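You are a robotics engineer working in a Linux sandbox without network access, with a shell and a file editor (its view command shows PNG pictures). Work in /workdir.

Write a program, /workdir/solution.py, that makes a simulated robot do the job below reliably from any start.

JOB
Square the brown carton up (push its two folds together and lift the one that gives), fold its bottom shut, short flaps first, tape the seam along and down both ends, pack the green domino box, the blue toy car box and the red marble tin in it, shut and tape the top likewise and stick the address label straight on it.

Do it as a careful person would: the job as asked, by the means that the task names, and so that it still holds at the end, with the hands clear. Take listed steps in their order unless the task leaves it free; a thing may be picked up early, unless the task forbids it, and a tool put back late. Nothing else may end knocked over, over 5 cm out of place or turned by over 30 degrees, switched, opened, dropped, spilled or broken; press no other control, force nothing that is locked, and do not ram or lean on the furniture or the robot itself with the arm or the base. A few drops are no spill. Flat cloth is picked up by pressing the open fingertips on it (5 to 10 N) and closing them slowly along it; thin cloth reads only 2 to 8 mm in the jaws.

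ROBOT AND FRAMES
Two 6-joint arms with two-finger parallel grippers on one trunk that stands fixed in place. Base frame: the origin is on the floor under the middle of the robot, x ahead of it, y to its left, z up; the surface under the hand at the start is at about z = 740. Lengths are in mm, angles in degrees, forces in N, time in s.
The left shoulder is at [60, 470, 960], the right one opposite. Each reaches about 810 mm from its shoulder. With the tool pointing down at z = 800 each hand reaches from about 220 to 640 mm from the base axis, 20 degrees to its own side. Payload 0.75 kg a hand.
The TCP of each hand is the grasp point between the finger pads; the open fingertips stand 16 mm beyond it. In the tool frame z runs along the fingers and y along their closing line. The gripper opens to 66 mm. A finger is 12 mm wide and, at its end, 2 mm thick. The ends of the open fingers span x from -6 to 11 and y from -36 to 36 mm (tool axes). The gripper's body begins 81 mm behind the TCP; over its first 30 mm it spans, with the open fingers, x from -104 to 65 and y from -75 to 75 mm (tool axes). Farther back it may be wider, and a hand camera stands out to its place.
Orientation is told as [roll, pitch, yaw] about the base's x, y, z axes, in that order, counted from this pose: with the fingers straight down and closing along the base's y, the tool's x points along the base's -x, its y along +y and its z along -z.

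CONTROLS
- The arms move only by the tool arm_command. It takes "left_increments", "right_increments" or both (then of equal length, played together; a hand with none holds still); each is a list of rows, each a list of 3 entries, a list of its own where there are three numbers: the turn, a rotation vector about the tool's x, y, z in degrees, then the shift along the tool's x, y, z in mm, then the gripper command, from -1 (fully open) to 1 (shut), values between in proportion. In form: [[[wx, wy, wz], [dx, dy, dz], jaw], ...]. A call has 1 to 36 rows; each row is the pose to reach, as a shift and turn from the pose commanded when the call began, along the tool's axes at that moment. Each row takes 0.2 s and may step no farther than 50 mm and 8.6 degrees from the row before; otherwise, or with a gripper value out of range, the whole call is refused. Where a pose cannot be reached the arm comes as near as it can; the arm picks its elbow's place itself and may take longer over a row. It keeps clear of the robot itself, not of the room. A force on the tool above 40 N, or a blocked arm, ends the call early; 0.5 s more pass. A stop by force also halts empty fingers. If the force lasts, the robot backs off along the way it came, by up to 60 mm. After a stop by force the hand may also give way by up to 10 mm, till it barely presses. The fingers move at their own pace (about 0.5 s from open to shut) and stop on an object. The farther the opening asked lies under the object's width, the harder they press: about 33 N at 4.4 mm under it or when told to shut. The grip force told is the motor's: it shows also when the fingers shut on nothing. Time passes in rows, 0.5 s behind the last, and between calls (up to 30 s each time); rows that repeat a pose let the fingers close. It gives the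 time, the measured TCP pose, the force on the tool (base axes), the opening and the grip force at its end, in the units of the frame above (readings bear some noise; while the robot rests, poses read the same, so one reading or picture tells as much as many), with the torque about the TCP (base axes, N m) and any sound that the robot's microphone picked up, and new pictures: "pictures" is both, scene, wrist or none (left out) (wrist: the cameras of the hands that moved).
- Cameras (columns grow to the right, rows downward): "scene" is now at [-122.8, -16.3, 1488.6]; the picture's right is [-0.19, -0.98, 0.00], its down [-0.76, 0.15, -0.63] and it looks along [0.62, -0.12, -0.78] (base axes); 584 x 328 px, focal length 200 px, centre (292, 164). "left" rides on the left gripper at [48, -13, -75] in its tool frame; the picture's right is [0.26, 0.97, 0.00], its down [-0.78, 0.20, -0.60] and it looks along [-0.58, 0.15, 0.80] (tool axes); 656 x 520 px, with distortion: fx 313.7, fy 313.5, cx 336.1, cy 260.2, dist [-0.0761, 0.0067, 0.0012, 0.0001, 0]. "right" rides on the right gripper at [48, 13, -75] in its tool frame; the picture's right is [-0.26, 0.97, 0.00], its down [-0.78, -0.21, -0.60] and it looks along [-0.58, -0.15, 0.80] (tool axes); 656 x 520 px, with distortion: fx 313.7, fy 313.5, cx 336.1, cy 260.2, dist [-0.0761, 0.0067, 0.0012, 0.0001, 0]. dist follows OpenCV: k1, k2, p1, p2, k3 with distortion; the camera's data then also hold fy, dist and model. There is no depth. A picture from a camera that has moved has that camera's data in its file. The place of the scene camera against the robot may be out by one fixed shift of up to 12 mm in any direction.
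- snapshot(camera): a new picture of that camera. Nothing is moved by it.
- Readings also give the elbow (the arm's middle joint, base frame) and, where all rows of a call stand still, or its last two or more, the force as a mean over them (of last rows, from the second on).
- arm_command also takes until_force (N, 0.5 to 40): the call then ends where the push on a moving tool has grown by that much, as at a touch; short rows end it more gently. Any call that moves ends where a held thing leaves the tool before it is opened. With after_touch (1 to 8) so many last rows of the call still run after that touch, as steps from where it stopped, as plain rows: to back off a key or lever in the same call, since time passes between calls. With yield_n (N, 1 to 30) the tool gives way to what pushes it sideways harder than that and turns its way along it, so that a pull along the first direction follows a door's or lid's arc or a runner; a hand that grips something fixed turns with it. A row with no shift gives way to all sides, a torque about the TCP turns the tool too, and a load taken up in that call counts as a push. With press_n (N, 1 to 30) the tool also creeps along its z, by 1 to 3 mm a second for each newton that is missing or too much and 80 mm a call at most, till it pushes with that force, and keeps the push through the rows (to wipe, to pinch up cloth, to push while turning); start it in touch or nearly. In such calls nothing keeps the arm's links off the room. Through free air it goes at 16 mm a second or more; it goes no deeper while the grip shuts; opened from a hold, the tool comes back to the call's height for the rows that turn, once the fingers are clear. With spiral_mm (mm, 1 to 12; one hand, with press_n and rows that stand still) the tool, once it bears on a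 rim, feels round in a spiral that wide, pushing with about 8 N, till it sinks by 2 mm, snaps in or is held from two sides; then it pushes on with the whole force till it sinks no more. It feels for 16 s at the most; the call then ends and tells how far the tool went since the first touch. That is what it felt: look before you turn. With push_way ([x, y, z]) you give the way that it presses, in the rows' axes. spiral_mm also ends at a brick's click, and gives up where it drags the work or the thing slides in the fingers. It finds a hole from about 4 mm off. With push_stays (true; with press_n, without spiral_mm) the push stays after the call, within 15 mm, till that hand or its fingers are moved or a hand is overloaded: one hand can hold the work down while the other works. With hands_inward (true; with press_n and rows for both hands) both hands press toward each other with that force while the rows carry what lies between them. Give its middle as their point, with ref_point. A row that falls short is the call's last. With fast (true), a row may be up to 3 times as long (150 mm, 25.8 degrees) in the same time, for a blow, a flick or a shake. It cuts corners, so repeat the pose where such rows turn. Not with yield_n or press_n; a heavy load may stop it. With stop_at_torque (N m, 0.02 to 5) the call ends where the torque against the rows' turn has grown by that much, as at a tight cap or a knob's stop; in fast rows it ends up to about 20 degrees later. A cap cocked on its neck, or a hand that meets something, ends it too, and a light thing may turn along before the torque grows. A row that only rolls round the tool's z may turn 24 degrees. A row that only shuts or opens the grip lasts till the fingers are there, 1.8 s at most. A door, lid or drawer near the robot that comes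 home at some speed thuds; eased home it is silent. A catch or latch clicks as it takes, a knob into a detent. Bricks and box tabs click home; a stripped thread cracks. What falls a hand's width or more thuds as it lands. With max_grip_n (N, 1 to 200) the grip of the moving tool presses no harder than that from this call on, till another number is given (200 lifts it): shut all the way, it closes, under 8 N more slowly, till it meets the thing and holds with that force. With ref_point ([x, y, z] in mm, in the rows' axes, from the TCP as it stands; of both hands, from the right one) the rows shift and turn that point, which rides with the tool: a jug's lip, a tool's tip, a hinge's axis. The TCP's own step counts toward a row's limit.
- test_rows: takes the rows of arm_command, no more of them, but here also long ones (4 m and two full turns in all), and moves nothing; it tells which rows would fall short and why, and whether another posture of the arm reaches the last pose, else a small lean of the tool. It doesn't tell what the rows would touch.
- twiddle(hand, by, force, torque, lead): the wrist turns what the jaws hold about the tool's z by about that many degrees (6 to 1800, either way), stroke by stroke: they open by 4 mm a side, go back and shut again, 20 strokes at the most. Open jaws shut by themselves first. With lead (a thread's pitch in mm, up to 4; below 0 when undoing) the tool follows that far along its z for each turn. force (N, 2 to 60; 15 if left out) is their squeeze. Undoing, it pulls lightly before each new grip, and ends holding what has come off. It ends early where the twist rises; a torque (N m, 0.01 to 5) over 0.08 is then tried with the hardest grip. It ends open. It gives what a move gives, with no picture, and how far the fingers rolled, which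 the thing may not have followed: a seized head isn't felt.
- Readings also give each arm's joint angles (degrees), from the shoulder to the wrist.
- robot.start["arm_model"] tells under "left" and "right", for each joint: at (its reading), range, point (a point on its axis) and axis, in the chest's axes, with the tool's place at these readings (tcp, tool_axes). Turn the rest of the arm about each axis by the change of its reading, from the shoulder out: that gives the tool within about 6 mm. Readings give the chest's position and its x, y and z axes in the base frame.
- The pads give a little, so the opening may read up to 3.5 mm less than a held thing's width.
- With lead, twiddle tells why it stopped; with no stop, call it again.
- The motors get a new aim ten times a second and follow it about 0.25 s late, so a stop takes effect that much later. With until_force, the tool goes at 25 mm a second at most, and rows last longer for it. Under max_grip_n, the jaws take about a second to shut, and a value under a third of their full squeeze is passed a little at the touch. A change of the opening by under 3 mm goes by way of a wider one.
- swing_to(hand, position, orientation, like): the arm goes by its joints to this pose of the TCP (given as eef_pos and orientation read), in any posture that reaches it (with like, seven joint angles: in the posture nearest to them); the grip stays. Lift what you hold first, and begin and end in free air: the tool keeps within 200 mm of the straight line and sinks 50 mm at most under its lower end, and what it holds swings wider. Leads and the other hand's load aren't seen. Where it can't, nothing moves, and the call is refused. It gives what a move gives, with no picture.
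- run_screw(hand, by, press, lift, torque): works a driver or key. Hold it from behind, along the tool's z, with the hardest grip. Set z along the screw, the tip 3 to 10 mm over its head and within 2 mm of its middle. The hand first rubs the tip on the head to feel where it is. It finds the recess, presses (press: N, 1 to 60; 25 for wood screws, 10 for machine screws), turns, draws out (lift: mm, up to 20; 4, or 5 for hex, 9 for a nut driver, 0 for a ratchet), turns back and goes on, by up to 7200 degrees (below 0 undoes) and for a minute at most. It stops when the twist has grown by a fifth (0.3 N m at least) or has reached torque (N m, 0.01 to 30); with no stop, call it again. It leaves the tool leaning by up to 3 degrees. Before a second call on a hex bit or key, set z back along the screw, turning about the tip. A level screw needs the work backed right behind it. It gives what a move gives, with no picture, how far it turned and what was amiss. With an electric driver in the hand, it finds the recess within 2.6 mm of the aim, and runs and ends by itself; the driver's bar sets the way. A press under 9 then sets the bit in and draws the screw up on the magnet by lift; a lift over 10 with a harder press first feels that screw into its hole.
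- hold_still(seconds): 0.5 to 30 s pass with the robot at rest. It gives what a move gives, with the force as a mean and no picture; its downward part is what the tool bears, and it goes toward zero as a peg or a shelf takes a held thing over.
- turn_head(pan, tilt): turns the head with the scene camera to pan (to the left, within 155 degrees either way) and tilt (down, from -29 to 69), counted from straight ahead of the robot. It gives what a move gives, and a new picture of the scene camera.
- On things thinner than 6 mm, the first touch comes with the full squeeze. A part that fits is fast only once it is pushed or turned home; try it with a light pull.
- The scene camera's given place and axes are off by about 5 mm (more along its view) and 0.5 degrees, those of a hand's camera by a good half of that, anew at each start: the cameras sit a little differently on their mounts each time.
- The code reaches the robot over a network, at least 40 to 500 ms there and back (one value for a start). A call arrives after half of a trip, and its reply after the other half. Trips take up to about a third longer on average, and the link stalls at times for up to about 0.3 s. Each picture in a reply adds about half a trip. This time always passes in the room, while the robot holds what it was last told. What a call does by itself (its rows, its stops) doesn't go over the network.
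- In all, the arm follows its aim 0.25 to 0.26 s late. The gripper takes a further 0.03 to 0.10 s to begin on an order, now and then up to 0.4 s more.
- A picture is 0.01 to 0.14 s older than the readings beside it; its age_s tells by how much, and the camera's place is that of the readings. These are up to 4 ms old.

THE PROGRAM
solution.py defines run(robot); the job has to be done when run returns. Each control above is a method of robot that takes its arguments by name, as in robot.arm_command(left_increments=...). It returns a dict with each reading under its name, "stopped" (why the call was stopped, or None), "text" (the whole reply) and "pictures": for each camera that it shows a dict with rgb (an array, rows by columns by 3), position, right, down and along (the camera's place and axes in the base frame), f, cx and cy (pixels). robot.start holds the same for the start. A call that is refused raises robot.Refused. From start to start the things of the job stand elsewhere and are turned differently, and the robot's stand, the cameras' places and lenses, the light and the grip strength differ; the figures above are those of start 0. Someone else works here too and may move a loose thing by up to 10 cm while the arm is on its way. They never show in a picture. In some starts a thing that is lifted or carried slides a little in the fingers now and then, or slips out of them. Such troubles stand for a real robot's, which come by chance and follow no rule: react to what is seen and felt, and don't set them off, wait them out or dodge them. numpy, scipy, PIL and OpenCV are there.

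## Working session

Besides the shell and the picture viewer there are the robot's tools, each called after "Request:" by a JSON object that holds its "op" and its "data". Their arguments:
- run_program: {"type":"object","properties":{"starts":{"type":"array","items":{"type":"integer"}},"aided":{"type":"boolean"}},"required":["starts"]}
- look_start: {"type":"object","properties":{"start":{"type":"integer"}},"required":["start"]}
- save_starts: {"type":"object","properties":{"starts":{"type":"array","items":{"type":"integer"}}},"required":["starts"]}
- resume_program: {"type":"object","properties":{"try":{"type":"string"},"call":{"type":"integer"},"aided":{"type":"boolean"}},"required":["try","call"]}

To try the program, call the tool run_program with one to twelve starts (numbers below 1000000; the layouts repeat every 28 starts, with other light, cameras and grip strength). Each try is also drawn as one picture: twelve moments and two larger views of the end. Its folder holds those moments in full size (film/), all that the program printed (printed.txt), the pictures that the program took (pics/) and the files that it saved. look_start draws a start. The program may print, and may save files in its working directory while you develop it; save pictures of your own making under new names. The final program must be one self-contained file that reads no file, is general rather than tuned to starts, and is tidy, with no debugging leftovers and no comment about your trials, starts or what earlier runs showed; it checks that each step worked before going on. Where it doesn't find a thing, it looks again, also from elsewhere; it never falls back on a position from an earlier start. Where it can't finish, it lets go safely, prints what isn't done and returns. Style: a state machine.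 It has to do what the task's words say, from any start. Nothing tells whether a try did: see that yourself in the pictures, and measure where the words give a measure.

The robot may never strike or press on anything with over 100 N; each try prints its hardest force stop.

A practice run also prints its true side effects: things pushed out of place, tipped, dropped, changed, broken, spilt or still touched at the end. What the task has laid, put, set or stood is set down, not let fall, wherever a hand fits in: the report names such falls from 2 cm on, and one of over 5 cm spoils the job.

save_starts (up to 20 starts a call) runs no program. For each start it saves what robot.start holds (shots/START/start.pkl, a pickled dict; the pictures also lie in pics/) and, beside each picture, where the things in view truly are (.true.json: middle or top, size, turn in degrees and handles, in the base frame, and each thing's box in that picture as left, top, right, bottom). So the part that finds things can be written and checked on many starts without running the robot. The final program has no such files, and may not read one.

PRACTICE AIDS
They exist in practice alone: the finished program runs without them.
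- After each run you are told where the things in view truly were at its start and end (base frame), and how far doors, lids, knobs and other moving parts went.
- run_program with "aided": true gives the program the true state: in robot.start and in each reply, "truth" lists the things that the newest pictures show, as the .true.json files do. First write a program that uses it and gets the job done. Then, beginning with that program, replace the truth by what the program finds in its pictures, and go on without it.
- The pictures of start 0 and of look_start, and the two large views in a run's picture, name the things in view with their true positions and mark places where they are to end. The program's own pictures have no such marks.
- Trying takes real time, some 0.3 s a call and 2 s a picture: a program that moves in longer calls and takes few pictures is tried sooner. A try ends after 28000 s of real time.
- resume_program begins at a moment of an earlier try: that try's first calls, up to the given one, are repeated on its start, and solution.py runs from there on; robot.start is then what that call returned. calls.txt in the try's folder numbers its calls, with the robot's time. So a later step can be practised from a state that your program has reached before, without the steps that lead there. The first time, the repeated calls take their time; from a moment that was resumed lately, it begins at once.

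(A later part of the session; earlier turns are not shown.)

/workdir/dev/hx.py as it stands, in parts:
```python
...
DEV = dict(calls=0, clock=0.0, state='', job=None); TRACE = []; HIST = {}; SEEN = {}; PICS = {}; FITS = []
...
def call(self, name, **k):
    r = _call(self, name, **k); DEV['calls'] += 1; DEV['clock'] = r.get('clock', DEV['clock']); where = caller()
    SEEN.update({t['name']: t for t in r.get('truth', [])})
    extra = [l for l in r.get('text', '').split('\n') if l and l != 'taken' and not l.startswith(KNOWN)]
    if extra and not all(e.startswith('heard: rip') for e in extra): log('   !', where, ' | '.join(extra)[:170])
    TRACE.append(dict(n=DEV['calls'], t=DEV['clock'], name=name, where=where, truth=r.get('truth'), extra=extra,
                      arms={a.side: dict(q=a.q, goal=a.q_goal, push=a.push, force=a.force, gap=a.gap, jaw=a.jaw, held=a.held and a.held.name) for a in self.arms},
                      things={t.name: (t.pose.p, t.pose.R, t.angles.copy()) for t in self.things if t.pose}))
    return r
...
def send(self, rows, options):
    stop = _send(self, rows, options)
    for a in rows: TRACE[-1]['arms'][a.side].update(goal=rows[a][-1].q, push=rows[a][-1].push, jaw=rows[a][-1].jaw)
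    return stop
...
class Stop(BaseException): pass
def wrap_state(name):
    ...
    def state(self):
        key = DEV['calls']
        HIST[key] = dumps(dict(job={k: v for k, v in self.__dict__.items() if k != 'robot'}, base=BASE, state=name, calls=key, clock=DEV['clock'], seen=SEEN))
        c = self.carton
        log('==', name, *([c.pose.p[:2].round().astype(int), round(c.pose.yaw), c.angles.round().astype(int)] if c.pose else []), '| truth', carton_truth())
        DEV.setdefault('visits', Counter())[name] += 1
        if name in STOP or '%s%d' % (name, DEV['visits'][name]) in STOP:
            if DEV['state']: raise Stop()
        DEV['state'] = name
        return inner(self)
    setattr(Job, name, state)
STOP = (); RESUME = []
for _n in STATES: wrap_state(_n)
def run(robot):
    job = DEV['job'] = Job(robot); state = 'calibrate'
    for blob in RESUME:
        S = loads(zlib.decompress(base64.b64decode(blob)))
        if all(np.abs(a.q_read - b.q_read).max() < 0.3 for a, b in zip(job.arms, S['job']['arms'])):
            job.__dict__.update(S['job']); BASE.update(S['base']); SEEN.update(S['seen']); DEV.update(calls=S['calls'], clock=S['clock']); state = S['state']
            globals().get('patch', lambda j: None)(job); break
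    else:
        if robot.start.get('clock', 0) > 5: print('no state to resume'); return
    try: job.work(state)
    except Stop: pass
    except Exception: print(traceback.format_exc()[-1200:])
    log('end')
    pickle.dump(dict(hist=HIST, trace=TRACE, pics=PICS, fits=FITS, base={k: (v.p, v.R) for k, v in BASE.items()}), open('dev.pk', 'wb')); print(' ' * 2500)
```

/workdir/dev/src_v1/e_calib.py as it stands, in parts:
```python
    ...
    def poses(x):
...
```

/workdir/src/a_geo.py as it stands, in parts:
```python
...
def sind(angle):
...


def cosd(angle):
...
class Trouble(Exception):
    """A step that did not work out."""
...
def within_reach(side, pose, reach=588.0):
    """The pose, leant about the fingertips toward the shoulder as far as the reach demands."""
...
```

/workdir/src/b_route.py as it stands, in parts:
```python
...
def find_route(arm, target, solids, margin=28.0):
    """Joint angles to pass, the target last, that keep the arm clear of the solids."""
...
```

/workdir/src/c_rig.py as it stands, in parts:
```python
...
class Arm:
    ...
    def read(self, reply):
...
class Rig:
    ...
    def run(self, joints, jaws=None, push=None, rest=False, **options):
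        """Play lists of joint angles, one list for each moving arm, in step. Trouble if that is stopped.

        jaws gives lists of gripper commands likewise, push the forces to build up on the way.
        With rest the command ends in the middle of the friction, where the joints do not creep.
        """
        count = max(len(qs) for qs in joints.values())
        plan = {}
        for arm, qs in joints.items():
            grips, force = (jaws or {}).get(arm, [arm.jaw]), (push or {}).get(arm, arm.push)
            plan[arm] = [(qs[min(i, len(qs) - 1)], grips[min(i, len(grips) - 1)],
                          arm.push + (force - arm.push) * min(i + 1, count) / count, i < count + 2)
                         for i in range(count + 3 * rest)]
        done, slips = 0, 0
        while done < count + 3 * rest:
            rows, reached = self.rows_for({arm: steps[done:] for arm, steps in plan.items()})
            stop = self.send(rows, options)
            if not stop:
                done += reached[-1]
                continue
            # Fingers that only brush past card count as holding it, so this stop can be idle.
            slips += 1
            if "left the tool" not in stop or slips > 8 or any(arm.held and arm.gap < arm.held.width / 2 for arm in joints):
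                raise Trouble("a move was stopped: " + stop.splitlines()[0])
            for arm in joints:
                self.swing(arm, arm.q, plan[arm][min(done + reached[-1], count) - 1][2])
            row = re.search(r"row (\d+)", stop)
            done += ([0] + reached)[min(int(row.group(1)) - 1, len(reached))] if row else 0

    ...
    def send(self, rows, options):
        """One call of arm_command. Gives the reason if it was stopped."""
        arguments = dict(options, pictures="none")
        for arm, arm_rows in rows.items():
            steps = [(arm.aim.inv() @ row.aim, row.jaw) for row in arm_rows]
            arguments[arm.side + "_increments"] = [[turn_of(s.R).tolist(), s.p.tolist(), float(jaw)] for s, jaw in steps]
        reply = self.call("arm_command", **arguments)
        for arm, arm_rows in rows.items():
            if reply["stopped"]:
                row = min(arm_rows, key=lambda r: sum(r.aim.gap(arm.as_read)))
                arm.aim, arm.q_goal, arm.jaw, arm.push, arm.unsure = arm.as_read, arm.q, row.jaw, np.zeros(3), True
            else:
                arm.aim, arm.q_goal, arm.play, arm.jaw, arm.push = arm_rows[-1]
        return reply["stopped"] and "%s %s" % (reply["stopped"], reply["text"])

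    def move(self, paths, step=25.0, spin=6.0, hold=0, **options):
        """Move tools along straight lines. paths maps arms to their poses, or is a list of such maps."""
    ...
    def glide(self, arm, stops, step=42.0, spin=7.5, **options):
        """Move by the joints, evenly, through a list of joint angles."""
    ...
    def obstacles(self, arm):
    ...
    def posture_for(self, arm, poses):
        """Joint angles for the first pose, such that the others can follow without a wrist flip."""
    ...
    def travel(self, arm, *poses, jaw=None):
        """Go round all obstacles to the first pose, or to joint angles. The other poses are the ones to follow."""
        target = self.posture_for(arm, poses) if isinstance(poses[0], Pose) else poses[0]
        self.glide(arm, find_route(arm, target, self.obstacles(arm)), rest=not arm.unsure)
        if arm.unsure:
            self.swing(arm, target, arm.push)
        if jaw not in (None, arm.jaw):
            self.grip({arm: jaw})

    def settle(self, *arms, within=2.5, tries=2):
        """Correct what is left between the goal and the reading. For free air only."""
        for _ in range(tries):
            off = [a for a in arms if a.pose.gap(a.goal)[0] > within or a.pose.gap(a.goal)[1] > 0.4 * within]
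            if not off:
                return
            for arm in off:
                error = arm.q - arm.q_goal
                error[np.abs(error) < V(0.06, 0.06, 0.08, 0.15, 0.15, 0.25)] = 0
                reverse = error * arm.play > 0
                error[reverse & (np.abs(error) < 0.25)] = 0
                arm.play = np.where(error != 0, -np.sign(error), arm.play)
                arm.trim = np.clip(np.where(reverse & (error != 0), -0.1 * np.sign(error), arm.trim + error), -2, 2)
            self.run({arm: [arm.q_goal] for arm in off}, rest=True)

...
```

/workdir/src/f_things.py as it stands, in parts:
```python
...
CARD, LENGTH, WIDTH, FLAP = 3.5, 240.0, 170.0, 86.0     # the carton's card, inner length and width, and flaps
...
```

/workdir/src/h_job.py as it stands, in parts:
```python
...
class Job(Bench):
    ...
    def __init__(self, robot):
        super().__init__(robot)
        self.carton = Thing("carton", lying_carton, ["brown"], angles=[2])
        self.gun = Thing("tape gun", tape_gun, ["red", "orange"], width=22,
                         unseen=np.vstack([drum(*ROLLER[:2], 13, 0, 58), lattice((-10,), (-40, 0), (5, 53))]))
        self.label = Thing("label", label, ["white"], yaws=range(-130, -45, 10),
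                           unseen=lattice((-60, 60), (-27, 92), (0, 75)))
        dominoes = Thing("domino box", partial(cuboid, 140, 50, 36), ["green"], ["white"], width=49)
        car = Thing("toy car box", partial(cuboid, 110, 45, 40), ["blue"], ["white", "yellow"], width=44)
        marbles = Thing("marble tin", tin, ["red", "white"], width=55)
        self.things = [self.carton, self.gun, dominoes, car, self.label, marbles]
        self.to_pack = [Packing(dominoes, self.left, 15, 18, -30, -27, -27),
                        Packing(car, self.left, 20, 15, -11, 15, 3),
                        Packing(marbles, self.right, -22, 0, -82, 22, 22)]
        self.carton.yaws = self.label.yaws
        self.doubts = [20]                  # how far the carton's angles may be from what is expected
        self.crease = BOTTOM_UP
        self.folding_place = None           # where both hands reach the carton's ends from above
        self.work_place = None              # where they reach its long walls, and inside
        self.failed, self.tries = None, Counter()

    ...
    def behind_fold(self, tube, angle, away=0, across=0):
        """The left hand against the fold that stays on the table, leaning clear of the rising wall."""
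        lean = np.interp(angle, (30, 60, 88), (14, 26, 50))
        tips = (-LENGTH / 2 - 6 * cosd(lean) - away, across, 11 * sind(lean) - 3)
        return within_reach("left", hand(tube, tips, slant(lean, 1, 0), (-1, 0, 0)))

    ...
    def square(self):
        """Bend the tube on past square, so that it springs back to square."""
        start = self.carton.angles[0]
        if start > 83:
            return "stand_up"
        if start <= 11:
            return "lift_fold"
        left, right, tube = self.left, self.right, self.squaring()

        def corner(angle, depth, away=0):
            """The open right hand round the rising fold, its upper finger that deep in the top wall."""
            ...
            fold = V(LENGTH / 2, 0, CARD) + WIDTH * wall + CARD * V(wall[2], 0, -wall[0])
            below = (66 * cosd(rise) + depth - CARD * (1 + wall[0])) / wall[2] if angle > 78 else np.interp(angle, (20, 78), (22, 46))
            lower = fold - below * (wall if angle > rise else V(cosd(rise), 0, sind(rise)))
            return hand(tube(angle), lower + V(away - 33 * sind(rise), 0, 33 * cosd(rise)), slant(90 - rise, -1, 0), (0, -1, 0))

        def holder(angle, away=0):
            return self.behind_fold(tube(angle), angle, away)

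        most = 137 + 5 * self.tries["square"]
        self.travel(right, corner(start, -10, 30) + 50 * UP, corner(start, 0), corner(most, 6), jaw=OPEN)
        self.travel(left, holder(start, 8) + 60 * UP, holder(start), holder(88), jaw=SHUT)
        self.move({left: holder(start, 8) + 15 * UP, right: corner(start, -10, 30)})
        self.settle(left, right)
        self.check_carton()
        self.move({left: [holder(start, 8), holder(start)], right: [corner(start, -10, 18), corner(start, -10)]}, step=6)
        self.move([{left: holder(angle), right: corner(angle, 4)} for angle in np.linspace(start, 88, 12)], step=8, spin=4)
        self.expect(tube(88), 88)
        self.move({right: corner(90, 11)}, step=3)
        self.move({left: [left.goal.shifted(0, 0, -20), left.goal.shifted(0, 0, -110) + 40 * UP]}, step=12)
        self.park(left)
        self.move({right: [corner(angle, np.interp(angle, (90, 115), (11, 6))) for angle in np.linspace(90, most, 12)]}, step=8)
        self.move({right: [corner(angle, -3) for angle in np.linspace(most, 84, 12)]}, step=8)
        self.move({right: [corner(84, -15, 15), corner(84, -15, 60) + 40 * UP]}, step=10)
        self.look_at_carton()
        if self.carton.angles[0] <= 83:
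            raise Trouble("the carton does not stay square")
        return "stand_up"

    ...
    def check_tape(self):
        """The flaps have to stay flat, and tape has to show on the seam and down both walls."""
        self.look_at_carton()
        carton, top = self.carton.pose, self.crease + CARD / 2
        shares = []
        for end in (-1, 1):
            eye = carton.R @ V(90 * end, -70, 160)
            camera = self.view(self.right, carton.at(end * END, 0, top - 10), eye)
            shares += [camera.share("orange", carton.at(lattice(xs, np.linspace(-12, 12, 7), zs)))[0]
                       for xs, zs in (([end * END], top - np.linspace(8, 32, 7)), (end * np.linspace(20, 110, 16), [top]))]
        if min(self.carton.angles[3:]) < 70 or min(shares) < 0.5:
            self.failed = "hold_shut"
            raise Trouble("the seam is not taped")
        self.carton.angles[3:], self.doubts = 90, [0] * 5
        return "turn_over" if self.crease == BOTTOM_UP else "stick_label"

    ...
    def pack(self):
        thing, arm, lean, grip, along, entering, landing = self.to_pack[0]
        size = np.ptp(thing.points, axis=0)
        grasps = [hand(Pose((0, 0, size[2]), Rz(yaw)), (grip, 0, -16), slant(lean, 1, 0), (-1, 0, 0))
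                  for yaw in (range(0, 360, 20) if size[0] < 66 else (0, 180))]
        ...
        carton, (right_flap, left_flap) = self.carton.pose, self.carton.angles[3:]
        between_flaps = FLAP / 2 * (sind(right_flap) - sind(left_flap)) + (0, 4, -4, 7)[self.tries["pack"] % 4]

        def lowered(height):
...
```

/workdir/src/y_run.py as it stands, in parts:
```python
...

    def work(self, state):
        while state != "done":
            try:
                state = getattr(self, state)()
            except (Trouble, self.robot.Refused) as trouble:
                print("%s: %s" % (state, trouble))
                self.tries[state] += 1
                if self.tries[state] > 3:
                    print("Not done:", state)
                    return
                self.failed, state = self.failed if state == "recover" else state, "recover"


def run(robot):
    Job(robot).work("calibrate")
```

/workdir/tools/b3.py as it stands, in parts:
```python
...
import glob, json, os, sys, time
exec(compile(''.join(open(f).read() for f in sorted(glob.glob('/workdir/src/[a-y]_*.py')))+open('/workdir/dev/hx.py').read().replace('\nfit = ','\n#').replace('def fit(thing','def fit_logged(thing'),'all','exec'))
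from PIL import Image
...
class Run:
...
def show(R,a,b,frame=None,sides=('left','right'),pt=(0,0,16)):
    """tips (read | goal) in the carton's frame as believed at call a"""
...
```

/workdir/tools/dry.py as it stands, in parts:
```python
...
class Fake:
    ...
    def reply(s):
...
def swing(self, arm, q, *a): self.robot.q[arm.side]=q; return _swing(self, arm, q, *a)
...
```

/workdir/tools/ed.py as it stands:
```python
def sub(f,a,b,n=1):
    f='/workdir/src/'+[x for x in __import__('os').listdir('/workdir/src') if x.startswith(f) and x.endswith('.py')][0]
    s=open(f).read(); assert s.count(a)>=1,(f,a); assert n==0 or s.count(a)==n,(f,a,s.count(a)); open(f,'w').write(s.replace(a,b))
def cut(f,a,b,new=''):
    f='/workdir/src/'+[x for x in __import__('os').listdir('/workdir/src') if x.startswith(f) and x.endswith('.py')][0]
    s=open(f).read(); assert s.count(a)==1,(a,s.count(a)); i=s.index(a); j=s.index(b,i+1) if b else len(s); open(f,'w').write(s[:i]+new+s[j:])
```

```bash
cd /workdir; ls dev; cat dev/e9.py | cut -c1-220; grep -l "e9\|def main" runs/01*/solution.py | tr '\n' ' '; for d in runs/01[0-9]*; do echo $d; grep -v '^ *$' $d/printed.txt | grep -i "lw" | cut -c1-150 | tail -4; done | tail -50
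```

```text
devlib.py
e1.py
e10.py
e11.py
e12.py
e13.py
e14.py
e15.py
e16.py
e17.py
e18.py
e19.py
e2.py
e20.py
e21.py
e22.py
e23.py
e24.py
e25.py
e26.py
e27.py
e28.py
e29.py
e3.py
e30.py
e31.py
e32.py
e33.py
e34.py
e35.py
e36.py
e37.py
e38.py
e39.py
e4.py
e40.py
e5.py
e6.py
e7.py
e8.py
e9.py
hx.py
kin.py
lib0.py
old_cam.py
src_v1
def main(robot):
    g = resumed(robot); L, R = g.arms
    T = truth(); C = Pose(V(*T['c']['centre'][:2], 740), Rz(-91)); u = C.R[:, 0]
    def rep(tag):
        T = tr(); print(tag, '#%d' % g.calls, 'tip %s %.0f' % (C.local(R.pose.at(0, 0, 16)), C.local(L.pose.at(0, 0, 16))[0]), C.local(T['c']['centre']), T['c']['yaw'], T['c right wall']['now'])
    def vb(th, depth, back=0):
        el = np.interp(th, (20, 78, 90, 135), (28, 45, 45, 56))
        Rt = axes(C.R @ V(-cosd(el), 0, -sind(el)), x=-C.R[:, 1])
        r = (170 * sind(th) + 3.5 - depth - 66 * cosd(el) + 3.5 * cosd(th)) / sind(th) if th >= 78 else np.interp(th, (20, 78), (152, 122))
        low = V(120 + r * cosd(th) + 3.5 * sind(th) + back, 0, 3.5 + r * sind(th) - 3.5 * cosd(th) - np.interp(th, (20, 36), (6, 0)))
        return tip(C.at(low + 33 * V(-sind(el), 0, cosd(el))), Rt)
    g.grip({R: OPEN})
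    g.move({R: vb(20, -5, 50) + V(0, 0, 60), L: L.goal + 3 * u}); g.move({R: vb(20, -5, 50)}); g.move({R: [vb(20, -5, 5), vb(21, 0)]}, step=5); rep('in'); snap(R, 'a')
    LR = axes(C.R @ V(sind(46), 0, -cosd(46)), x=-C.R[:, 1]); C0 = C
    print([postures('left', tip(C.at(-50, 0, 4), LR @ Rz(k)))[0] for k in (0, 180)], L.q)
    L0 = L.goal; Lt = L0.at(0, 0, 16)
    for th, s, k in ((30, 50, 0), (45, 100, 0), (60, 100, 1), (75, 100, 1), (88, 100, 1)):
        C = C0 + s * u
        g.move({R: vb(th, 4), L: tip(C.at(-120, 0, 4), LR) if k else L0 + s * u}, step=6, spin=5); rep('th %d' % th)
    g.settle(R); rep('settled'); g.move({R: vb(90, 11)}, step=3); rep('press'); snap('scene', 'a')
    g.move({L: L.goal - 35 * u + V(0, 0, 5)}, step=8); rep('left back'); g.move({L: L.goal - 20 * u + V(0, 0, 100)}); g.glide({L: V(30, 0, 90, 0, 90, 30)}); rep('left away')
    if tr()['c right wall']['now'] < 80: return
    th0 = 90
    for top in (105, 115, 125, 135):
        g.move({R: [vb(th, np.interp(th, (90, 115), (11, 6))) for th in np.linspace(th0, top, 12)]}, step=8); rep('top %d' % top)
        if abs(tr()['c right wall']['now'] - top) > 12: break
        g.move({R: vb(top, -3)}, step=3, push={R: V(0, 0, 0)}); rep('  eased')
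        for th in range(top - 10, 84, -10):
            g.move({R: vb(th, -3)}, step=8); rep('  back %d' % th); th0 = th
            if tr()['c right wall']['now'] > th + 6: break
        if tr()["c right wall"]["now"] < th0 + 6: g.move({R: vb(th0, 10)}, step=3); continue
        g.move({R: R.goal + V(0, 0, 15)}); th0 = tr()['c right wall']['now']; C = Pose(V(*tr()['c']['centre'][:2], 740), C.R); g.move({R: vb(th0, -10)}); g.move({R: vb(th0, 10)}, step=3)
    snap('scene', 'b')
runs/010_start7/solution.py runs/011_start7/solution.py runs/012_start7/solution.py runs/013_start7/solution.py runs/014_start7/solution.py runs/015_start7/solution.py runs/016_start7/solution.py runs/017_start7/solution.py runs/018_start7/solution.py runs/019_start7/solution.py runs/010_start7
bbf=0.0 btf=0.0 bw=178.0 fbf=0.0 ftf=0.0 lbf=0.0 ltf=0.0 lw=2.0 [435.0, -65.0, 748.0]
bbf=0.0 btf=0.0 bw=178.0 fbf=0.0 ftf=0.0 lbf=0.0 ltf=0.0 lw=2.0 [437.0, -65.0, 748.0]
bbf=0.0 btf=0.0 bw=178.0 fbf=0.0 ftf=0.0 lbf=0.0 ltf=0.0 lw=2.0 [437.0, -65.0, 751.0]
bbf=0.0 btf=0.0 bw=178.0 fbf=0.0 ftf=0.0 lbf=0.0 ltf=0.0 lw=2.0 [438.0, -64.0, 754.0]
runs/011_start7
runs/012_start7
runs/013_start7
runs/014_start7
back #26 tips [-125.1   -1.4    6.7] [191.4   1.1 164.5] F [-3. -2. 11.] [-3.  6. -1.] [426.0, -62.0, 742.0] -90.0 bbf=0.1 btf=0.1 bw=178.0 fbf=0.0 ft
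back #27 tips [-125.1   -1.4    6.7] [199.1   0.9 164.1] F [-3. -1. 11.] [-3.  6. -1.] [426.0, -62.0, 742.0] -90.0 bbf=0.1 btf=0.1 bw=178.0 fbf=0.0 ft
off #28 tips [-124.9   -1.3    6.8] [230.9  -0.9 193.7] F [-4. -1. 11.] [ 0.  1. -3.] [426.0, -62.0, 742.0] -90.0 bbf=0.1 btf=0.1 bw=178.0 fbf=0.0 ftf
wait #29 tips [-125.7   -1.2    6. ] [231.8   1.3 197.6] F [-3. -0. 11.] [-0.  1. -2.] [426.0, -62.0, 742.0] -90.0 bbf=0.1 btf=0.1 bw=178.0 fbf=0.0 ft
runs/015_start7
back #29 tips [-123.7   -4.3    6.6] [219.9   0.6 163.4] F [-1. -0.  8.] [-2.  5. -0.] [423.0, -68.0, 742.0] -91.0 bw=160 ft=0 lw=20 rw=20
back #30 tips [-123.3   -3.8    7.1] [232.    0.2 164.1] F [-1. -1.  9.] [-2.  6. -2.] [423.0, -68.0, 742.0] -91.0 bw=160 ft=0 lw=20 rw=20
off #31 tips [-123.3   -3.8    7.1] [262.7  -0.  193.6] F [-2. -1.  8.] [-0. -0. -5.] [423.0, -68.0, 742.0] -91.0 bw=160 ft=0 lw=20 rw=20
wait #32 tips [-123.9   -3.6    6.4] [264.4   1.2 196.3] F [-1. -1.  8.] [-0.  2. -1.] [423.0, -68.0, 742.0] -91.0 bw=160 ft=0 lw=20 rw=20
runs/016_start7
  back 90 #42 tip [129.2   2.  142.7] F [-6.  5. -1.] [ 0.  0. 26.] -88.0 bw=164 fb=0 ft=1 lw=16 rb=1 rt=1 rw=16
  back 80 #43 tip [153.5   2.1 139.8] F [-5.  6. -1.] [ 0.  0. 26.] -88.0 bw=164 fb=0 ft=1 lw=16 rb=1 rt=1 rw=16
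  back 70 #44 tip [176.1   1.6 133.6] F [-4.  6. -1.] [ 0.  0. 26.] -88.0 bw=164 fb=0 ft=1 lw=16 rb=1 rt=1 rw=16
wait #46 tip [236.8   0.9 133.2] F [-3.  4. -2.] [ 0.  0. 26.] -88.0 bw=164 fb=0 ft=1 lw=16 rb=1 rt=1 rw=16
runs/017_start7
  back 90 #42 tip [129.9  -0.8 134.5] -436 [-90.   4.   2.] -91.0 bw=159 lw=21 rw=21
  back 80 #43 tip [153.1   1.2 131.3] -436 [-90.   4.   2.] -91.0 bw=159 lw=21 rw=21
  back 70 #44 tip [173.6   1.9 125.6] -437 [-90.   4.   2.] -91.0 bw=159 lw=21 rw=21
wait #46 tip [214.6  -1.6 126. ] -437 [-90.   4.   2.] -91.0 bw=159 lw=21 rw=21
runs/018_start7
runs/019_start7
  back 105 #54 tip [ 73.3   0.5 163.8] -416 [-118.    1.    2.] -94.0 bw=165 lt=1 lw=15 rw=15
  back 95 #55 tip [ 99.6   0.1 168.2] -416 [-118.    1.    2.] -94.0 bw=165 lt=1 lw=15 rw=15
  back 85 #56 tip [125.9  -0.8 166. ] -416 [-118.    1.    2.] -94.0 bw=165 lt=1 lw=15 rw=15
  back 75 #57 tip [151.6  -0.2 159.5] -416 [-118.    1.    2.] -94.0 bw=165 lt=1 lw=15 rw=15
```

```bash
cd /workdir; for d in runs/02[0-2]*; do echo $d; grep -v '^ *$' $d/printed.txt | cut -c1-130 | tail -32; done | head -70; python3 - <<'E'
exec(open('/workdir/tools/b3.py').read())
R=Run('063/7'); show(R,209,213,sides=('right',))
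E
```

```text
runs/020_start7
in #37 tip [254.5   3.1  59. ] -120 [1. 0. 2.] -91.0 20.3
th 30 #39 tip [243.2   2.   78.6] -120 [2. 0. 2.] -91.0 28.5
th 45 #40 tip [221.1   4.7 115.4] -120 [3.  1.1 5. ] -90.0 40.6
th 60 #41 tip [199.5   9.  146.5] -121 [ 2.9  3.1 11. ] -89.0 48.3
th 70 #42 tip [173.4   8.7 161. ] -121 [ 3.9  3.1 10. ] -89.0 60.9
  #43 stopped in row 4 (right hand): the held thing left the tool; the commanded pose is now the measured one
th 78 #43 tip [147.4   4.3 167.2] -121 [6.  2.1 2. ] -90.0 78.6
left back #44 tip [147.9   4.4 167.3] -158 [-37.    2.4  11. ] -90.0 57.7
left away #46 tip [147.9   4.4 167.3] -356 [-53.1   3.1  16. ] -90.0 48.4
top 105 #47 tip [ 67.    2.  166.6] -357 [-59.  -0.   2.] -92.0 84.0
runs/021_start7
in #37 tip [248.    2.1  79.6] -120 [2. 0. 2.] -91.0 20.6
th 30 #39 tip [234.2   1.2  99.8] -120 [2. 0. 2.] -91.0 29.9
th 45 #40 tip [203.6   3.  126.8] -120 [3.  1.1 2. ] -90.0 46.0
th 60 #41 tip [171.2   2.5 141.2] -120 [5.  1.1 2. ] -90.0 61.0
th 70 #42 tip [146.9   2.6 147.7] -120 [5.  1.1 2. ] -90.0 71.8
th 78 #43 tip [130.6   5.7 150.5] -120 [6.  2.1 2. ] -90.0 79.1
left back #44 tip [127.    3.1 147.7] -155 [-30.   -0.5   6. ] -90.0 61.2
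left away #46 tip [126.2   3.  147.4] -352 [-54.    0.1  13. ] -90.0 45.7
  #47 stopped in row 12 (right hand): the force on the tool passed its limit at 40 N (the readings are from after the stop); the c
top 105 #47 tip [ 85.1   9.9 158.4] -353 [-63.   -2.1  15. ] -91.0 59.1
runs/022_start7
in #37 tip [248.5   2.1  79.1] -120 [2. 0. 2.] -91.0 20.5
[array([ 41.7,  52. ,  80.7,  70.6,  35.3, -15.5]), array([ 41.7,  52. ,  80.7,  70.6,  35.3, 164.5])] [  35.6   45.3   93.9   73.
th 30 #39 tip [233.4   0.8 101.5] -121 [ 2.  -0.1  2. ] -91.0 30.4
th 45 #40 tip [204.4   1.3 127.1] -122 [1.  0.8 2. ] -91.0 45.4
th 60 #41 tip [170.9   1.1 140.5] -126 [-4.   1.7  3. ] -91.0 56.0
th 75 #42 tip [135.3   2.6 146.9] -126 [-4.   2.7  2. ] -91.0 72.7
th 88 #43 tip [110.    5.6 155.3] -127 [-4.   3.7  4. ] -90.0 83.7
press #44 tip [107.7   5.  155.5] -127 [-4.   3.7  4. ] -90.0 85.3
left back #46 tip [106.1   4.5 155.9] -161 [-39.    2.1   8. ] -90.0 66.9
  #48 heard: thud
left away #48 tip [105.1   4.8 156.2] -453 [-112.6  -21.2    2. ] -85.0 26.7
209 486 1401 park>travel       |  95    4  153 d  -6    4   11 F   1   -2    4 g66
210 488 1401 park>travel       |  95    4  153 d  -6    4   11 F   1   -2    4 g66
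211 493 1402 move>run          |   8    5  109 d  -7    5   22 F   5   -3   15 g65
212 499 1403 move>run          | 111    2  165 d  -3    2   10 F  -3    5   -2 g66
213 502 1404 move>run          | 174    1  217 d  -1    1    9 F  -2    1   -4 g66
```

```bash
cd /workdir; for d in runs/02[3-4]*; do echo $d; grep -v '^ *$' $d/printed.txt | cut -c1-130 | tail -34; done | head -64
```

```text
runs/023_start7
in #37 tip [248.3   1.9  78.2] -121 [1. 0. 2.] -91.0 20.2
[array([ 41.7,  52. ,  80.7,  70.6,  35.3, -15.5]), array([ 41.7,  52. ,  80.7,  70.6,  35.3, 164.5])] [  35.5   45.3   93.8   73.
th 30 #39 tip [233.4   1.  100.8] -121 [ 2.  -0.1  2. ] -91.0 30.3
th 45 #40 tip [204.8   1.8 127.8] -123 [1.  0.8 2. ] -91.0 44.8
th 60 #41 tip [170.5  -0.7 140.2] -122 [1.  0.8 3. ] -91.0 58.2
th 75 #42 tip [136.1   3.2 147. ] -122 [1.  1.8 2. ] -91.0 74.4
th 88 #43 tip [111.5   6.1 156.1] -122 [0.9 3.8 4. ] -90.0 85.0
settled #46 tip [101.8   0.8 152.3] -122 [1.  1.8 2. ] -91.0 90.6
press #47 tip [ 97.1   1.2 152.6] -122 [1.  1.8 2. ] -91.0 92.8
left back #49 tip [ 96.4   1.3 152.4] -155 [1.  1.8 2. ] -91.0 92.7
left away #51 tip [ 95.7   0.9 152.4] -452 [1.  1.8 2. ] -91.0 92.9
top 105 #52 tip [ 61.7   1.8 146.7] -455 [-1.   2.7  2. ] -91.0 106.9
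  eased #53 tip [ 64.3  -2.1 149.7] -455 [-1.   1.7  3. ] -91.0 106.2
  back 95 #54 tip [ 87.6  -2.6 153.1] -455 [-1.   1.7  3. ] -91.0 97.8
  back 85 #55 tip [110.4  -2.5 154.2] -456 [-1.   1.7  3. ] -91.0 89.9
top 115 #57 tip [ 40.4  -0.1 137.7] -456 [-1.   1.7  2. ] -91.0 117.0
  eased #58 tip [ 42.1  -3.2 139.1] -456 [ 0.  -0.3  2. ] -91.0 116.6
  back 105 #59 tip [ 63.9  -3.8 147.1] -456 [ 0.  -0.3  2. ] -91.0 107.9
  back 95 #60 tip [ 87.5  -3.8 152.3] -456 [ 0.  -0.3  2. ] -91.0 98.9
  back 85 #61 tip [110.2  -3.7 153.6] -456 [ 0.  -0.3  2. ] -91.0 85.6
top 125 #63 tip [ 19.9   3.3 130.5] -456 [-11.1   7.6   2. ] -91.0 122.4
  eased #64 tip [ 23.4  -4.1 122.8] -456 [2.  2.8 2. ] -92.0 127.6
  back 115 #65 tip [ 41.7  -4.4 137.5] -456 [-0.1  3.7  2. ] -91.0 117.6
  back 105 #66 tip [ 63.9  -5.  146.3] -456 [-0.1  3.7  2. ] -91.0 108.7
  back 95 #67 tip [ 87.1  -4.4 151.7] -456 [-0.1  3.7  2. ] -91.0 100.1
  back 85 #68 tip [108.3  -4.2 153.5] -456 [-0.1  3.7  2. ] -91.0 92.4
top 135 #72 tip [ 14.8   1.8 108. ] -455 [2.9 6.1 2. ] -91.0 135.0
  eased #73 tip [  8.1  -3.2 109.3] -455 [-2.1  3.   2. ] -91.0 134.9
  back 125 #74 tip [ 22.1  -5.1 122.9] -455 [-3.1  2.9  2. ] -91.0 127.2
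  back 115 #75 tip [ 42.3  -4.7 136.7] -455 [-3.1  2.9  2. ] -91.0 117.9
  back 105 #76 tip [ 64.1  -3.6 146.5] -455 [-3.1  2.9  2. ] -91.0 109.1
  back 95 #77 tip [ 86.6  -4.  151.6] -455 [-3.1  2.9  2. ] -91.0 100.6
  back 85 #78 tip [109.4  -3.6 153.2] -455 [-3.1  2.9  2. ] -91.0 92.9
runs/024_start7
off #80 [427.0, -161.0, 742.0] [-91.0, 0] bw=93 fb=1 lw=87 rw=87
rest #82 [427.0, -161.0, 742.0] [-91.0, 0] bw=93 fb=1 lw=87 rw=87
[[array([  39. ,   41.2,   93.3,   91.4,   43.1, -124.6]), array([ 39. ,  41.2,  93.3, -88.6, -43.1,  55.4])], [array([  -5.7,   2
beside #90 t175 l [410.8  10.  834.5] e [-1.1  0.1 -1.5] [ 0.1 -0.1 -0.1] q [  39   41   94   92   43 -125] F [ 6 -3 -5] gap 40.2
beside #90 t175 r [ 407.1 -331.   837.1] e [1.1 0.2 1.1] [ 0.3 -0.3 -0. ] q [  -6   28  122   70   67 -147] F [ 0  1 -4] gap 40.0
squeezed #92 [427.0, -159.0, 742.0] [-91.0, 0] bw=92 fb=1 lw=88 rw=88
 #92 t178 l [411.8 -21.  837.8] e [ 0.4 -0.9  1.8] [ 0.1 -0.5 -0. ] q [  42   44   88   90   41 -120] F [-4 10  4] gap 40.1
 #92 t178 r [ 407.2 -300.7  835.9] e [ 0.7  0.6 -0.1] [-0.2  0.2 -0.2] q [  -1   28  122   74   64 -146] F [ 2 -8 -3] gap 40.0
up #93 [426.0, -158.0, 809.0] [-91.0, 1] bw=92 fb=1 lw=88 rw=88
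turned #94 [322.0, -156.0, 922.0] [-92.0, 91] bw=91 fb=1 lw=89 rw=89
 #94 t186 l [413.4 -18.8 935.9] e [ 1.9  2.2 -2.1] [ 0.5 -0.1  0.5] q [ 39  41  93 119  63 -51] F [ 4  3 -3] gap 40.2
 #94 t186 r [ 407.1 -301.7  938.3] e [ 0.6 -1.3  0.3] [ 0.3  0.1 -0.2] q [ -5  28 122  87  92 -60] F [ 2 -6 -5] gap 40.5
down #96 [323.0, -158.0, 876.0] [-91.0, 90] bt=2 bw=90 fb=1 lw=90 rw=90
 #96 t189 l [414.1 -19.  893.4] e [2.7 2.  1.4] [ 0.1 -0.7  0.3] q [ 39  47  91 121  66 -56] F [-4 12  3] gap 40.2
 #96 t189 r [ 407.7 -300.6  892.9] e [ 1.2 -0.2  0.9] [ 0.1 -0.5  0.1] q [ -5  36 120  86  92 -67] F [-6 -8  6] gap 40.6
free #98 [324.0, -158.0, 876.0] [-91.0, 90] bt=2 bw=90 fb=1 lw=90 rw=90
{'c': {'name': 'brown carton', 'centre': [324.0, -158.0, 876.0], 'size': [240.0, 101.0, 4.0], 'yaw': -91.0, 'tilt': 90, 'foot_top_
```

```bash
cd /workdir; python3 - <<'E'
exec(open('tools/ed.py').read())
cut('c','        target = self.posture_for(arm, poses) if','    def settle','''        target = self.posture_for(arm, poses) if isinstance(poses[0], Pose) else poses[0]
        jaw = arm.jaw if jaw is None else jaw
        arm.gap = max(arm.gap, 33 * (1 - jaw))
        self.glide(arm, find_route(arm, target, self.obstacles(arm)), jaws={arm: [jaw]}, rest=not arm.unsure)
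        if arm.unsure:
            self.swing(arm, target, arm.push)

''')
cut('h','        lean = np.interp(angle, (30, 60, 88)','        return within_reach("left"','''        lean, rise = np.interp(angle, (30, 60, 88), (14, 26, 50)), np.interp(angle, (25, 50), (-3, 6))
        tips = (-LENGTH / 2 - 6 * cosd(lean) - away, across, 11 * sind(lean) + rise)
''')
sub('h','most = 137 + 5 * self.tries["square"]','most = 137 + 3 * self.attempt')
cut('h','        self.move({right: [corner(angle, np.interp','        self.move({right: [corner(84, -15, 15)','''        for back in (90, 84):
            self.move({right: [corner(angle, np.interp(angle, (90, 115), (11, 6))) for angle in np.linspace(90, most, 12)]}, step=8)
            self.move({right: [corner(angle, 3 if back == 90 else -3) for angle in np.linspace(most, back, 12)]}, step=8)
''')
sub('h','"""Bend the tube on past square, so that it springs back to square."""','"""Bend the tube on past square, twice, so that it springs back to square."""')
sub('h','self.tries["pack"] % 4','self.attempt % 4')
sub('h','self.failed, self.tries = None, Counter()','''self.failed = None                  # the state to take up again after recovering
        self.attempt = 0                    # how often the present step has been tried before''')
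sub('h','''            self.failed = "hold_shut"
            raise Trouble("the seam is not taped")
''','''            print("The seam is not taped.")
            return "hold_shut"
''')
cut('y','    def work(self, state):','def run(robot)','''    def work(self, state):
        visits = Counter()
        while state != "done":
            step = (state, self.failed if state == "recover" else None, self.crease, len(self.to_pack))
            self.attempt, visits[step] = visits[step], visits[step] + 1
            if self.attempt > 4:
                print("Not done:", state)
                return
            try:
                state = getattr(self, state)()
            except (Trouble, self.robot.Refused) as trouble:
                print("%s: %s" % (state, trouble))
                self.failed, state = self.failed if state == "recover" else state, "recover"


''')
sub('c','''raise Trouble("a move was stopped: " + stop.splitlines()[0])''','''raise Trouble(stop.splitlines()[0])''')
sub('c','''return reply["stopped"] and "%s %s" % (reply["stopped"], reply["text"])''','''return reply["stopped"]''')
s=open('dev/hx.py').read()
s=s.replace("dict(q=a.q, goal=a.q_goal,","dict(q=a.q, goal=a.q_goal, play=a.play, trim=a.trim,")
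s=s.replace("TRACE[-1]['arms'][a.side].update(goal=rows[a][-1].q,","TRACE[-1]['arms'][a.side].update(play=[r.play for r in rows[a] if r.play.any()][-1:], goal=rows[a][-1].q,")
s=s.replace("        return inner(self)\n","        if name == 'recover':\n            DEV['recovers'] = DEV.get('recovers', 0) + 1\n            if DEV['recovers'] > RECOVERS: raise Stop()\n        return inner(self)\n").replace("STOP = (); RESUME","RECOVERS = 3; STOP = (); RESUME")
open('dev/hx.py','w').write(s)
E
grep -n "stopped" runs/063_start7/calls.txt | head -3; python3 tools/dry.py 7 25 | tail -5; tools/mk
```

```text
fetch_gun r marble tin 3@7 (1) | self.pick_up(self.right, self.gun, [hand(ORIGIN, (-28, -17, 
tape r arms 19@7 (1) | roll(-50, height, 85, -3, -10)
tape r marble tin 3@7 (1) | self.put_back(right)
tape^ r card -3@7 (1) | roll(wall + 25, foot + 20, 135, 0, 0, step=25)
tape^ r arms 19@7 (1) | roll(-50, height, 85, -3, -10)
built 23:01:23
```

Request:
{"op": "run_program", "data": {"starts": [7,25,8], "aided": true}}

```text
start 7: the program ran to its end; ended at 1003 s after 390 calls; force stops 0; side effects: none; picture: runs/064_start7/film.png
truly, at the start (base frame, mm): brown carton middle [426.0, -65.0, 742.0], turned -90.0 degrees; green domino box middle [370.0, 183.0, 758.0], turned 28.0 degrees; brown carton inside top [381.0, -65.0, 828.0], turned -90.0 degrees; blue toy car box middle [471.0, 357.0, 760.0], turned -71.0 degrees; red marble tin middle [294.0, -446.0, 766.0], turned -81.0 degrees; address label middle [579.0, 170.0, 815.0], turned -119.0 degrees; brown carton front bottom flap middle [332.0, -65.0, 742.0], turned to 0.0 degrees (shut 90.0, open 0.0); brown carton left bottom flap middle [336.0, -29.0, 749.0], turned to 0.0 degrees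 (shut 90.0, open 0.0); brown carton back bottom flap middle [332.0, -234.0, 752.0], turned to 0.0 degrees (shut 90.0, open 0.0); brown carton left wall middle [426.0, -30.0, 749.0], turned to 2.0 degrees (shut 90.0, open 0.0); brown carton back wall middle [425.0, -235.0, 752.0], turned to 178.0 degrees (shut 90.0, open 0.0); brown carton front top flap middle [520.0, -65.0, 742.0], turned to 0.0 degrees (shut 90.0, open 0.0); brown carton left top flap middle [516.0, -30.0, 749.0], turned to 0.0 degrees (shut 90.0, open 0.0); brown carton back top flap middle [519.0, -235.0, 752.0], turned to 0.0 degrees (shut 90.0, open 0.0); label feeder middle [607.0, 154.0, 777.0], turned -119.0 degrees; red tape gun middle [521.0, -446.0, 769.0], turned -10.0 degrees
truly, at the end (base frame, mm): brown carton middle [344.0, -133.0, 792.0], turned 144.0 degrees; green domino box middle [370.0, 183.0, 758.0], turned 28.0 degrees; brown carton inside top [395.0, -63.0, 748.0], turned 144.0 degrees; blue toy car box middle [471.0, 357.0, 760.0], turned -71.0 degrees; red marble tin middle [293.0, -446.0, 766.0], turned -81.0 degrees; address label middle [579.0, 170.0, 815.0], turned -119.0 degrees; brown carton back top flap middle [441.0, 10.0, 886.0], turned to 1.3 degrees (shut 90.0, open 0.0); brown carton right top flap middle [294.0, 11.0, 882.0], turned to 0.0 degrees (shut 90.0, open 0.0); brown carton back wall middle [441.0, 10.0, 792.0], turned to 92.3 degrees (shut 90.0, open 0.0); brown carton right wall middle [294.0, 11.0, 792.0], turned to 87.7 degrees (shut 90.0, open 0.0); brown carton front top flap middle [343.0, -134.0, 886.0], turned to -1.3 degrees (shut 90.0, open 0.0); brown carton right bottom flap middle [330.0, -14.0, 748.0], turned to 93.6 degrees (shut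 90.0, open 0.0); label feeder middle [607.0, 154.0, 777.0], turned -119.0 degrees; brown carton back bottom flap middle [416.0, -24.0, 742.0], turned to 90.3 degrees (shut 90.0, open 0.0); brown carton left top flap middle [490.0, -133.0, 882.0], turned to 0.7 degrees (shut 90.0, open 0.0); brown carton front bottom flap middle [369.0, -99.0, 742.0], turned to 90.2 degrees (shut 90.0, open 0.0)
truly, parts that move: brown carton front bottom flap turns from 90 (shut) to 0 (open) degrees: 0 at the start, 0 to 91 on the way, 90.2 at the end; brown carton left bottom flap turns from 90 (shut) to 0 (open) degrees: 0 at the start, 0 to 159.1 on the way, 90.3 at the end; brown carton back bottom flap turns from 90 (shut) to 0 (open) degrees: 0 at the start, 0 to 90.7 on the way, 90.3 at the end; brown carton left wall turns from 90 (shut) to 0 (open) degrees: 2 at the start, 2 to 135 on the way, 87.7 at the end; brown carton back wall turns from 90 (shut) to 0 (open) degrees: 178 at the start, 45 to 178 on the way, 92.3 at the end; brown carton front top flap turns from 90 (shut) to 0 (open) degrees: 0 at the start, -1.3 to 6.3 on the way, -1.3 at the end; brown carton left top flap turns from 90 (shut) to 0 (open) degrees: 0 at the start, 0 to 1.3 on the way, 0.7 at the end; brown carton back top flap turns from 90 (shut) to 0 (open) degrees: 0 at the start, -3.1 to 2.5 on the way, 1.3 at the end

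start 25: the program ran to its end; ended at 387 s after 170 calls; force stops 1, the hardest at 40 N; side effects: none; picture: runs/064_start25/film.png
truly, at the start (base frame, mm): green domino box middle [492.0, 203.0, 758.0], turned 16.0 degrees; brown carton inside top [460.0, -45.0, 828.0], turned -90.0 degrees; blue toy car box middle [572.0, 318.0, 760.0], turned 139.0 degrees; red marble tin middle [410.0, -420.0, 766.0], turned -90.0 degrees; address label middle [623.0, 190.0, 815.0], turned -90.0 degrees; brown carton back bottom flap middle [411.0, -215.0, 752.0], turned to 0.0 degrees (shut 90.0, open 0.0); brown carton front bottom flap middle [411.0, -45.0, 742.0], turned to 0.0 degrees (shut 90.0, open 0.0); brown carton left bottom flap middle [415.0, -10.0, 749.0], turned to 0.0 degrees (shut 90.0, open 0.0); brown carton back wall middle [505.0, -215.0, 752.0], turned to 178.0 degrees (shut 90.0, open 0.0); brown carton left wall middle [505.0, -10.0, 749.0], turned to 2.0 degrees (shut 90.0, open 0.0); brown carton back top flap middle [599.0, -215.0, 752.0], turned to 0.0 degrees (shut 90.0, open 0.0); brown carton front top flap middle [599.0, -45.0, 742.0], turned to 0.0 degrees (shut 90.0, open 0.0); brown carton left top flap middle [595.0, -10.0, 749.0], turned to 0.0 degrees (shut 90.0, open 0.0)
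truly, at the end (base frame, mm): brown carton middle [536.0, 99.0, 742.0], turned -98.0 degrees; green domino box middle [490.0, 256.0, 758.0], turned -4.0 degrees; brown carton inside top [492.0, 105.0, 829.0], turned -98.0 degrees; blue toy car box middle [572.0, 318.0, 760.0], turned 139.0 degrees; red marble tin middle [410.0, -420.0, 766.0], turned -90.0 degrees; address label middle [652.0, 263.0, 815.0], turned -99.0 degrees; brown carton left bottom flap middle [452.0, 150.0, 770.0], turned to 0.6 degrees (shut 90.0, open 0.0); brown carton left wall middle [541.0, 138.0, 770.0], turned to 16.7 degrees (shut 90.0, open 0.0); brown carton back bottom flap middle [419.0, -49.0, 794.0], turned to 0.0 degrees (shut 90.0, open 0.0); brown carton front bottom flap middle [443.0, 112.0, 742.0], turned to 0.3 degrees (shut 90.0, open 0.0); brown carton back wall middle [512.0, -62.0, 795.0], turned to 163.3 degrees (shut 90.0, open 0.0); brown carton right wall middle [507.0, -101.0, 766.0], turned to 16.7 degrees (shut 90.0, open 0.0); brown carton left top flap middle [630.0, 124.0, 769.0], turned to 1.0 degrees (shut 90.0, open 0.0); brown carton right bottom flap middle [418.0, -88.0, 766.0], turned to -0.0 degrees (shut 90.0, open 0.0); brown carton back top flap middle [605.0, -76.0, 795.0], turned to 0.0 degrees (shut 90.0, open 0.0); brown carton right top flap middle [596.0, -114.0, 766.0], turned to -0.0 degrees (shut 90.0, open 0.0)
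truly, parts that move: brown carton back bottom flap turns from 90 (shut) to 0 (open) degrees: 0 at the start, 0 to 0 on the way, 0 at the end; brown carton front bottom flap turns from 90 (shut) to 0 (open) degrees: 0 at the start, 0 to 0.4 on the way, 0.3 at the end; brown carton left bottom flap turns from 90 (shut) to 0 (open) degrees: 0 at the start, 0 to 0.6 on the way, 0.6 at the end; brown carton back wall turns from 90 (shut) to 0 (open) degrees: 178 at the start, 98.9 to 178 on the way, 163.3 at the end; brown carton left wall turns from 90 (shut) to 0 (open) degrees: 2 at the start, 2 to 81.1 on the way, 16.7 at the end; brown carton back top flap turns from 90 (shut) to 0 (open) degrees: 0 at the start, 0 to 0 on the way, 0 at the end; brown carton front top flap turns from 90 (shut) to 0 (open) degrees: 0 at the start, -0.5 to 0.1 on the way, -0.1 at the end; brown carton left top flap turns from 90 (shut) to 0 (open) degrees: 0 at the start, 0 to 3.2 on the way, 1 at the end

start 8: the program ran to its end; ended at 323 s after 141 calls; force stops 3, the hardest at 42 N; side effects: pc label is still touched; picture: runs/064_start8/film.png
truly, at the start (base frame, mm): brown carton middle [384.0, -123.0, 742.0], turned -91.0 degrees; green domino box middle [378.0, 278.0, 758.0], turned -40.0 degrees; brown carton inside top [339.0, -123.0, 828.0], turned -91.0 degrees; blue toy car box middle [327.0, 170.0, 760.0], turned -7.0 degrees; red marble tin middle [260.0, -470.0, 766.0], turned -90.0 degrees; address label middle [473.0, 140.0, 815.0], turned -90.0 degrees; brown carton back wall middle [382.0, -293.0, 752.0], turned to 178.0 degrees (shut 90.0, open 0.0); brown carton back top flap middle [476.0, -294.0, 752.0], turned to 0.0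 degrees (shut 90.0, open 0.0); brown carton back bottom flap middle [289.0, -292.0, 752.0], turned to 0.0 degrees (shut 90.0, open 0.0); label feeder middle [506.0, 140.0, 777.0], turned -90.0 degrees; brown carton front top flap middle [478.0, -124.0, 742.0], turned to 0.0 degrees (shut 90.0, open 0.0); brown carton left wall middle [384.0, -88.0, 749.0], turned to 2.0 degrees (shut 90.0, open 0.0); brown carton left top flap middle [474.0, -89.0, 749.0], turned to 0.0 degrees (shut 90.0, open 0.0); brown carton left bottom flap middle [294.0, -87.0, 749.0], turned to 0.0 degrees (shut 90.0, open 0.0); brown carton front bottom flap middle [290.0, -123.0, 742.0], turned to 0.0 degrees (shut 90.0, open 0.0); red tape gun middle [419.0, -516.0, 769.0], turned 10.0 degrees
truly, at the end (base frame, mm): brown carton middle [441.0, -41.0, 742.0], turned -96.0 degrees; green domino box middle [378.0, 278.0, 758.0], turned -40.0 degrees; brown carton inside top [396.0, -36.0, 828.0], turned -96.0 degrees; blue toy car box middle [327.0, 170.0, 760.0], turned -7.0 degrees; red marble tin middle [260.0, -470.0, 766.0], turned -90.0 degrees; address label middle [473.0, 140.0, 815.0], turned -90.0 degrees; label feeder middle [506.0, 140.0, 777.0], turned -90.0 degrees; brown carton right wall middle [420.0, -242.0, 767.0], turned to 17.1 degrees (shut 90.0, open 0.0); brown carton back wall middle [424.0, -202.0, 796.0], turned to 162.9 degrees (shut 90.0, open 0.0); brown carton left wall middle [445.0, -2.0, 771.0], turned to 17.1 degrees (shut 90.0, open 0.0); brown carton right bottom flap middle [331.0, -232.0, 767.0], turned to -0.4 degrees (shut 90.0, open 0.0); brown carton right top flap middle [510.0, -251.0, 767.0], turned to -0.4 degrees (shut 90.0, open 0.0);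 brown carton left top flap middle [534.0, -11.0, 771.0], turned to 0.0 degrees (shut 90.0, open 0.0); brown carton back bottom flap middle [331.0, -193.0, 795.0], turned to 0.1 degrees (shut 90.0, open 0.0); brown carton back top flap middle [517.0, -212.0, 795.0], turned to 0.2 degrees (shut 90.0, open 0.0); brown carton left bottom flap middle [355.0, 7.0, 771.0], turned to -0.0 degrees (shut 90.0, open 0.0)
truly, parts that move: brown carton back wall turns from 90 (shut) to 0 (open) degrees: 178 at the start, 99.3 to 178 on the way, 162.9 at the end; brown carton back top flap turns from 90 (shut) to 0 (open) degrees: 0 at the start, 0 to 0.2 on the way, 0.2 at the end; brown carton back bottom flap turns from 90 (shut) to 0 (open) degrees: 0 at the start, 0 to 0.1 on the way, 0.1 at the end; brown carton front top flap turns from 90 (shut) to 0 (open) degrees: 0 at the start, 0 to 0.1 on the way, -0 at the end; brown carton left wall turns from 90 (shut) to 0 (open) degrees: 2 at the start, 2 to 80.7 on the way, 17.1 at the end; brown carton left top flap turns from 90 (shut) to 0 (open) degrees: 0 at the start, 0 to 0 on the way, 0 at the end; brown carton left bottom flap turns from 90 (shut) to 0 (open) degrees: 0 at the start, 0 to 0 on the way, -0 at the end; brown carton front bottom flap turns from 90 (shut) to 0 (open) degrees: 0 at the start, 0 to 0.1 on the way, 0.1 at the end
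```

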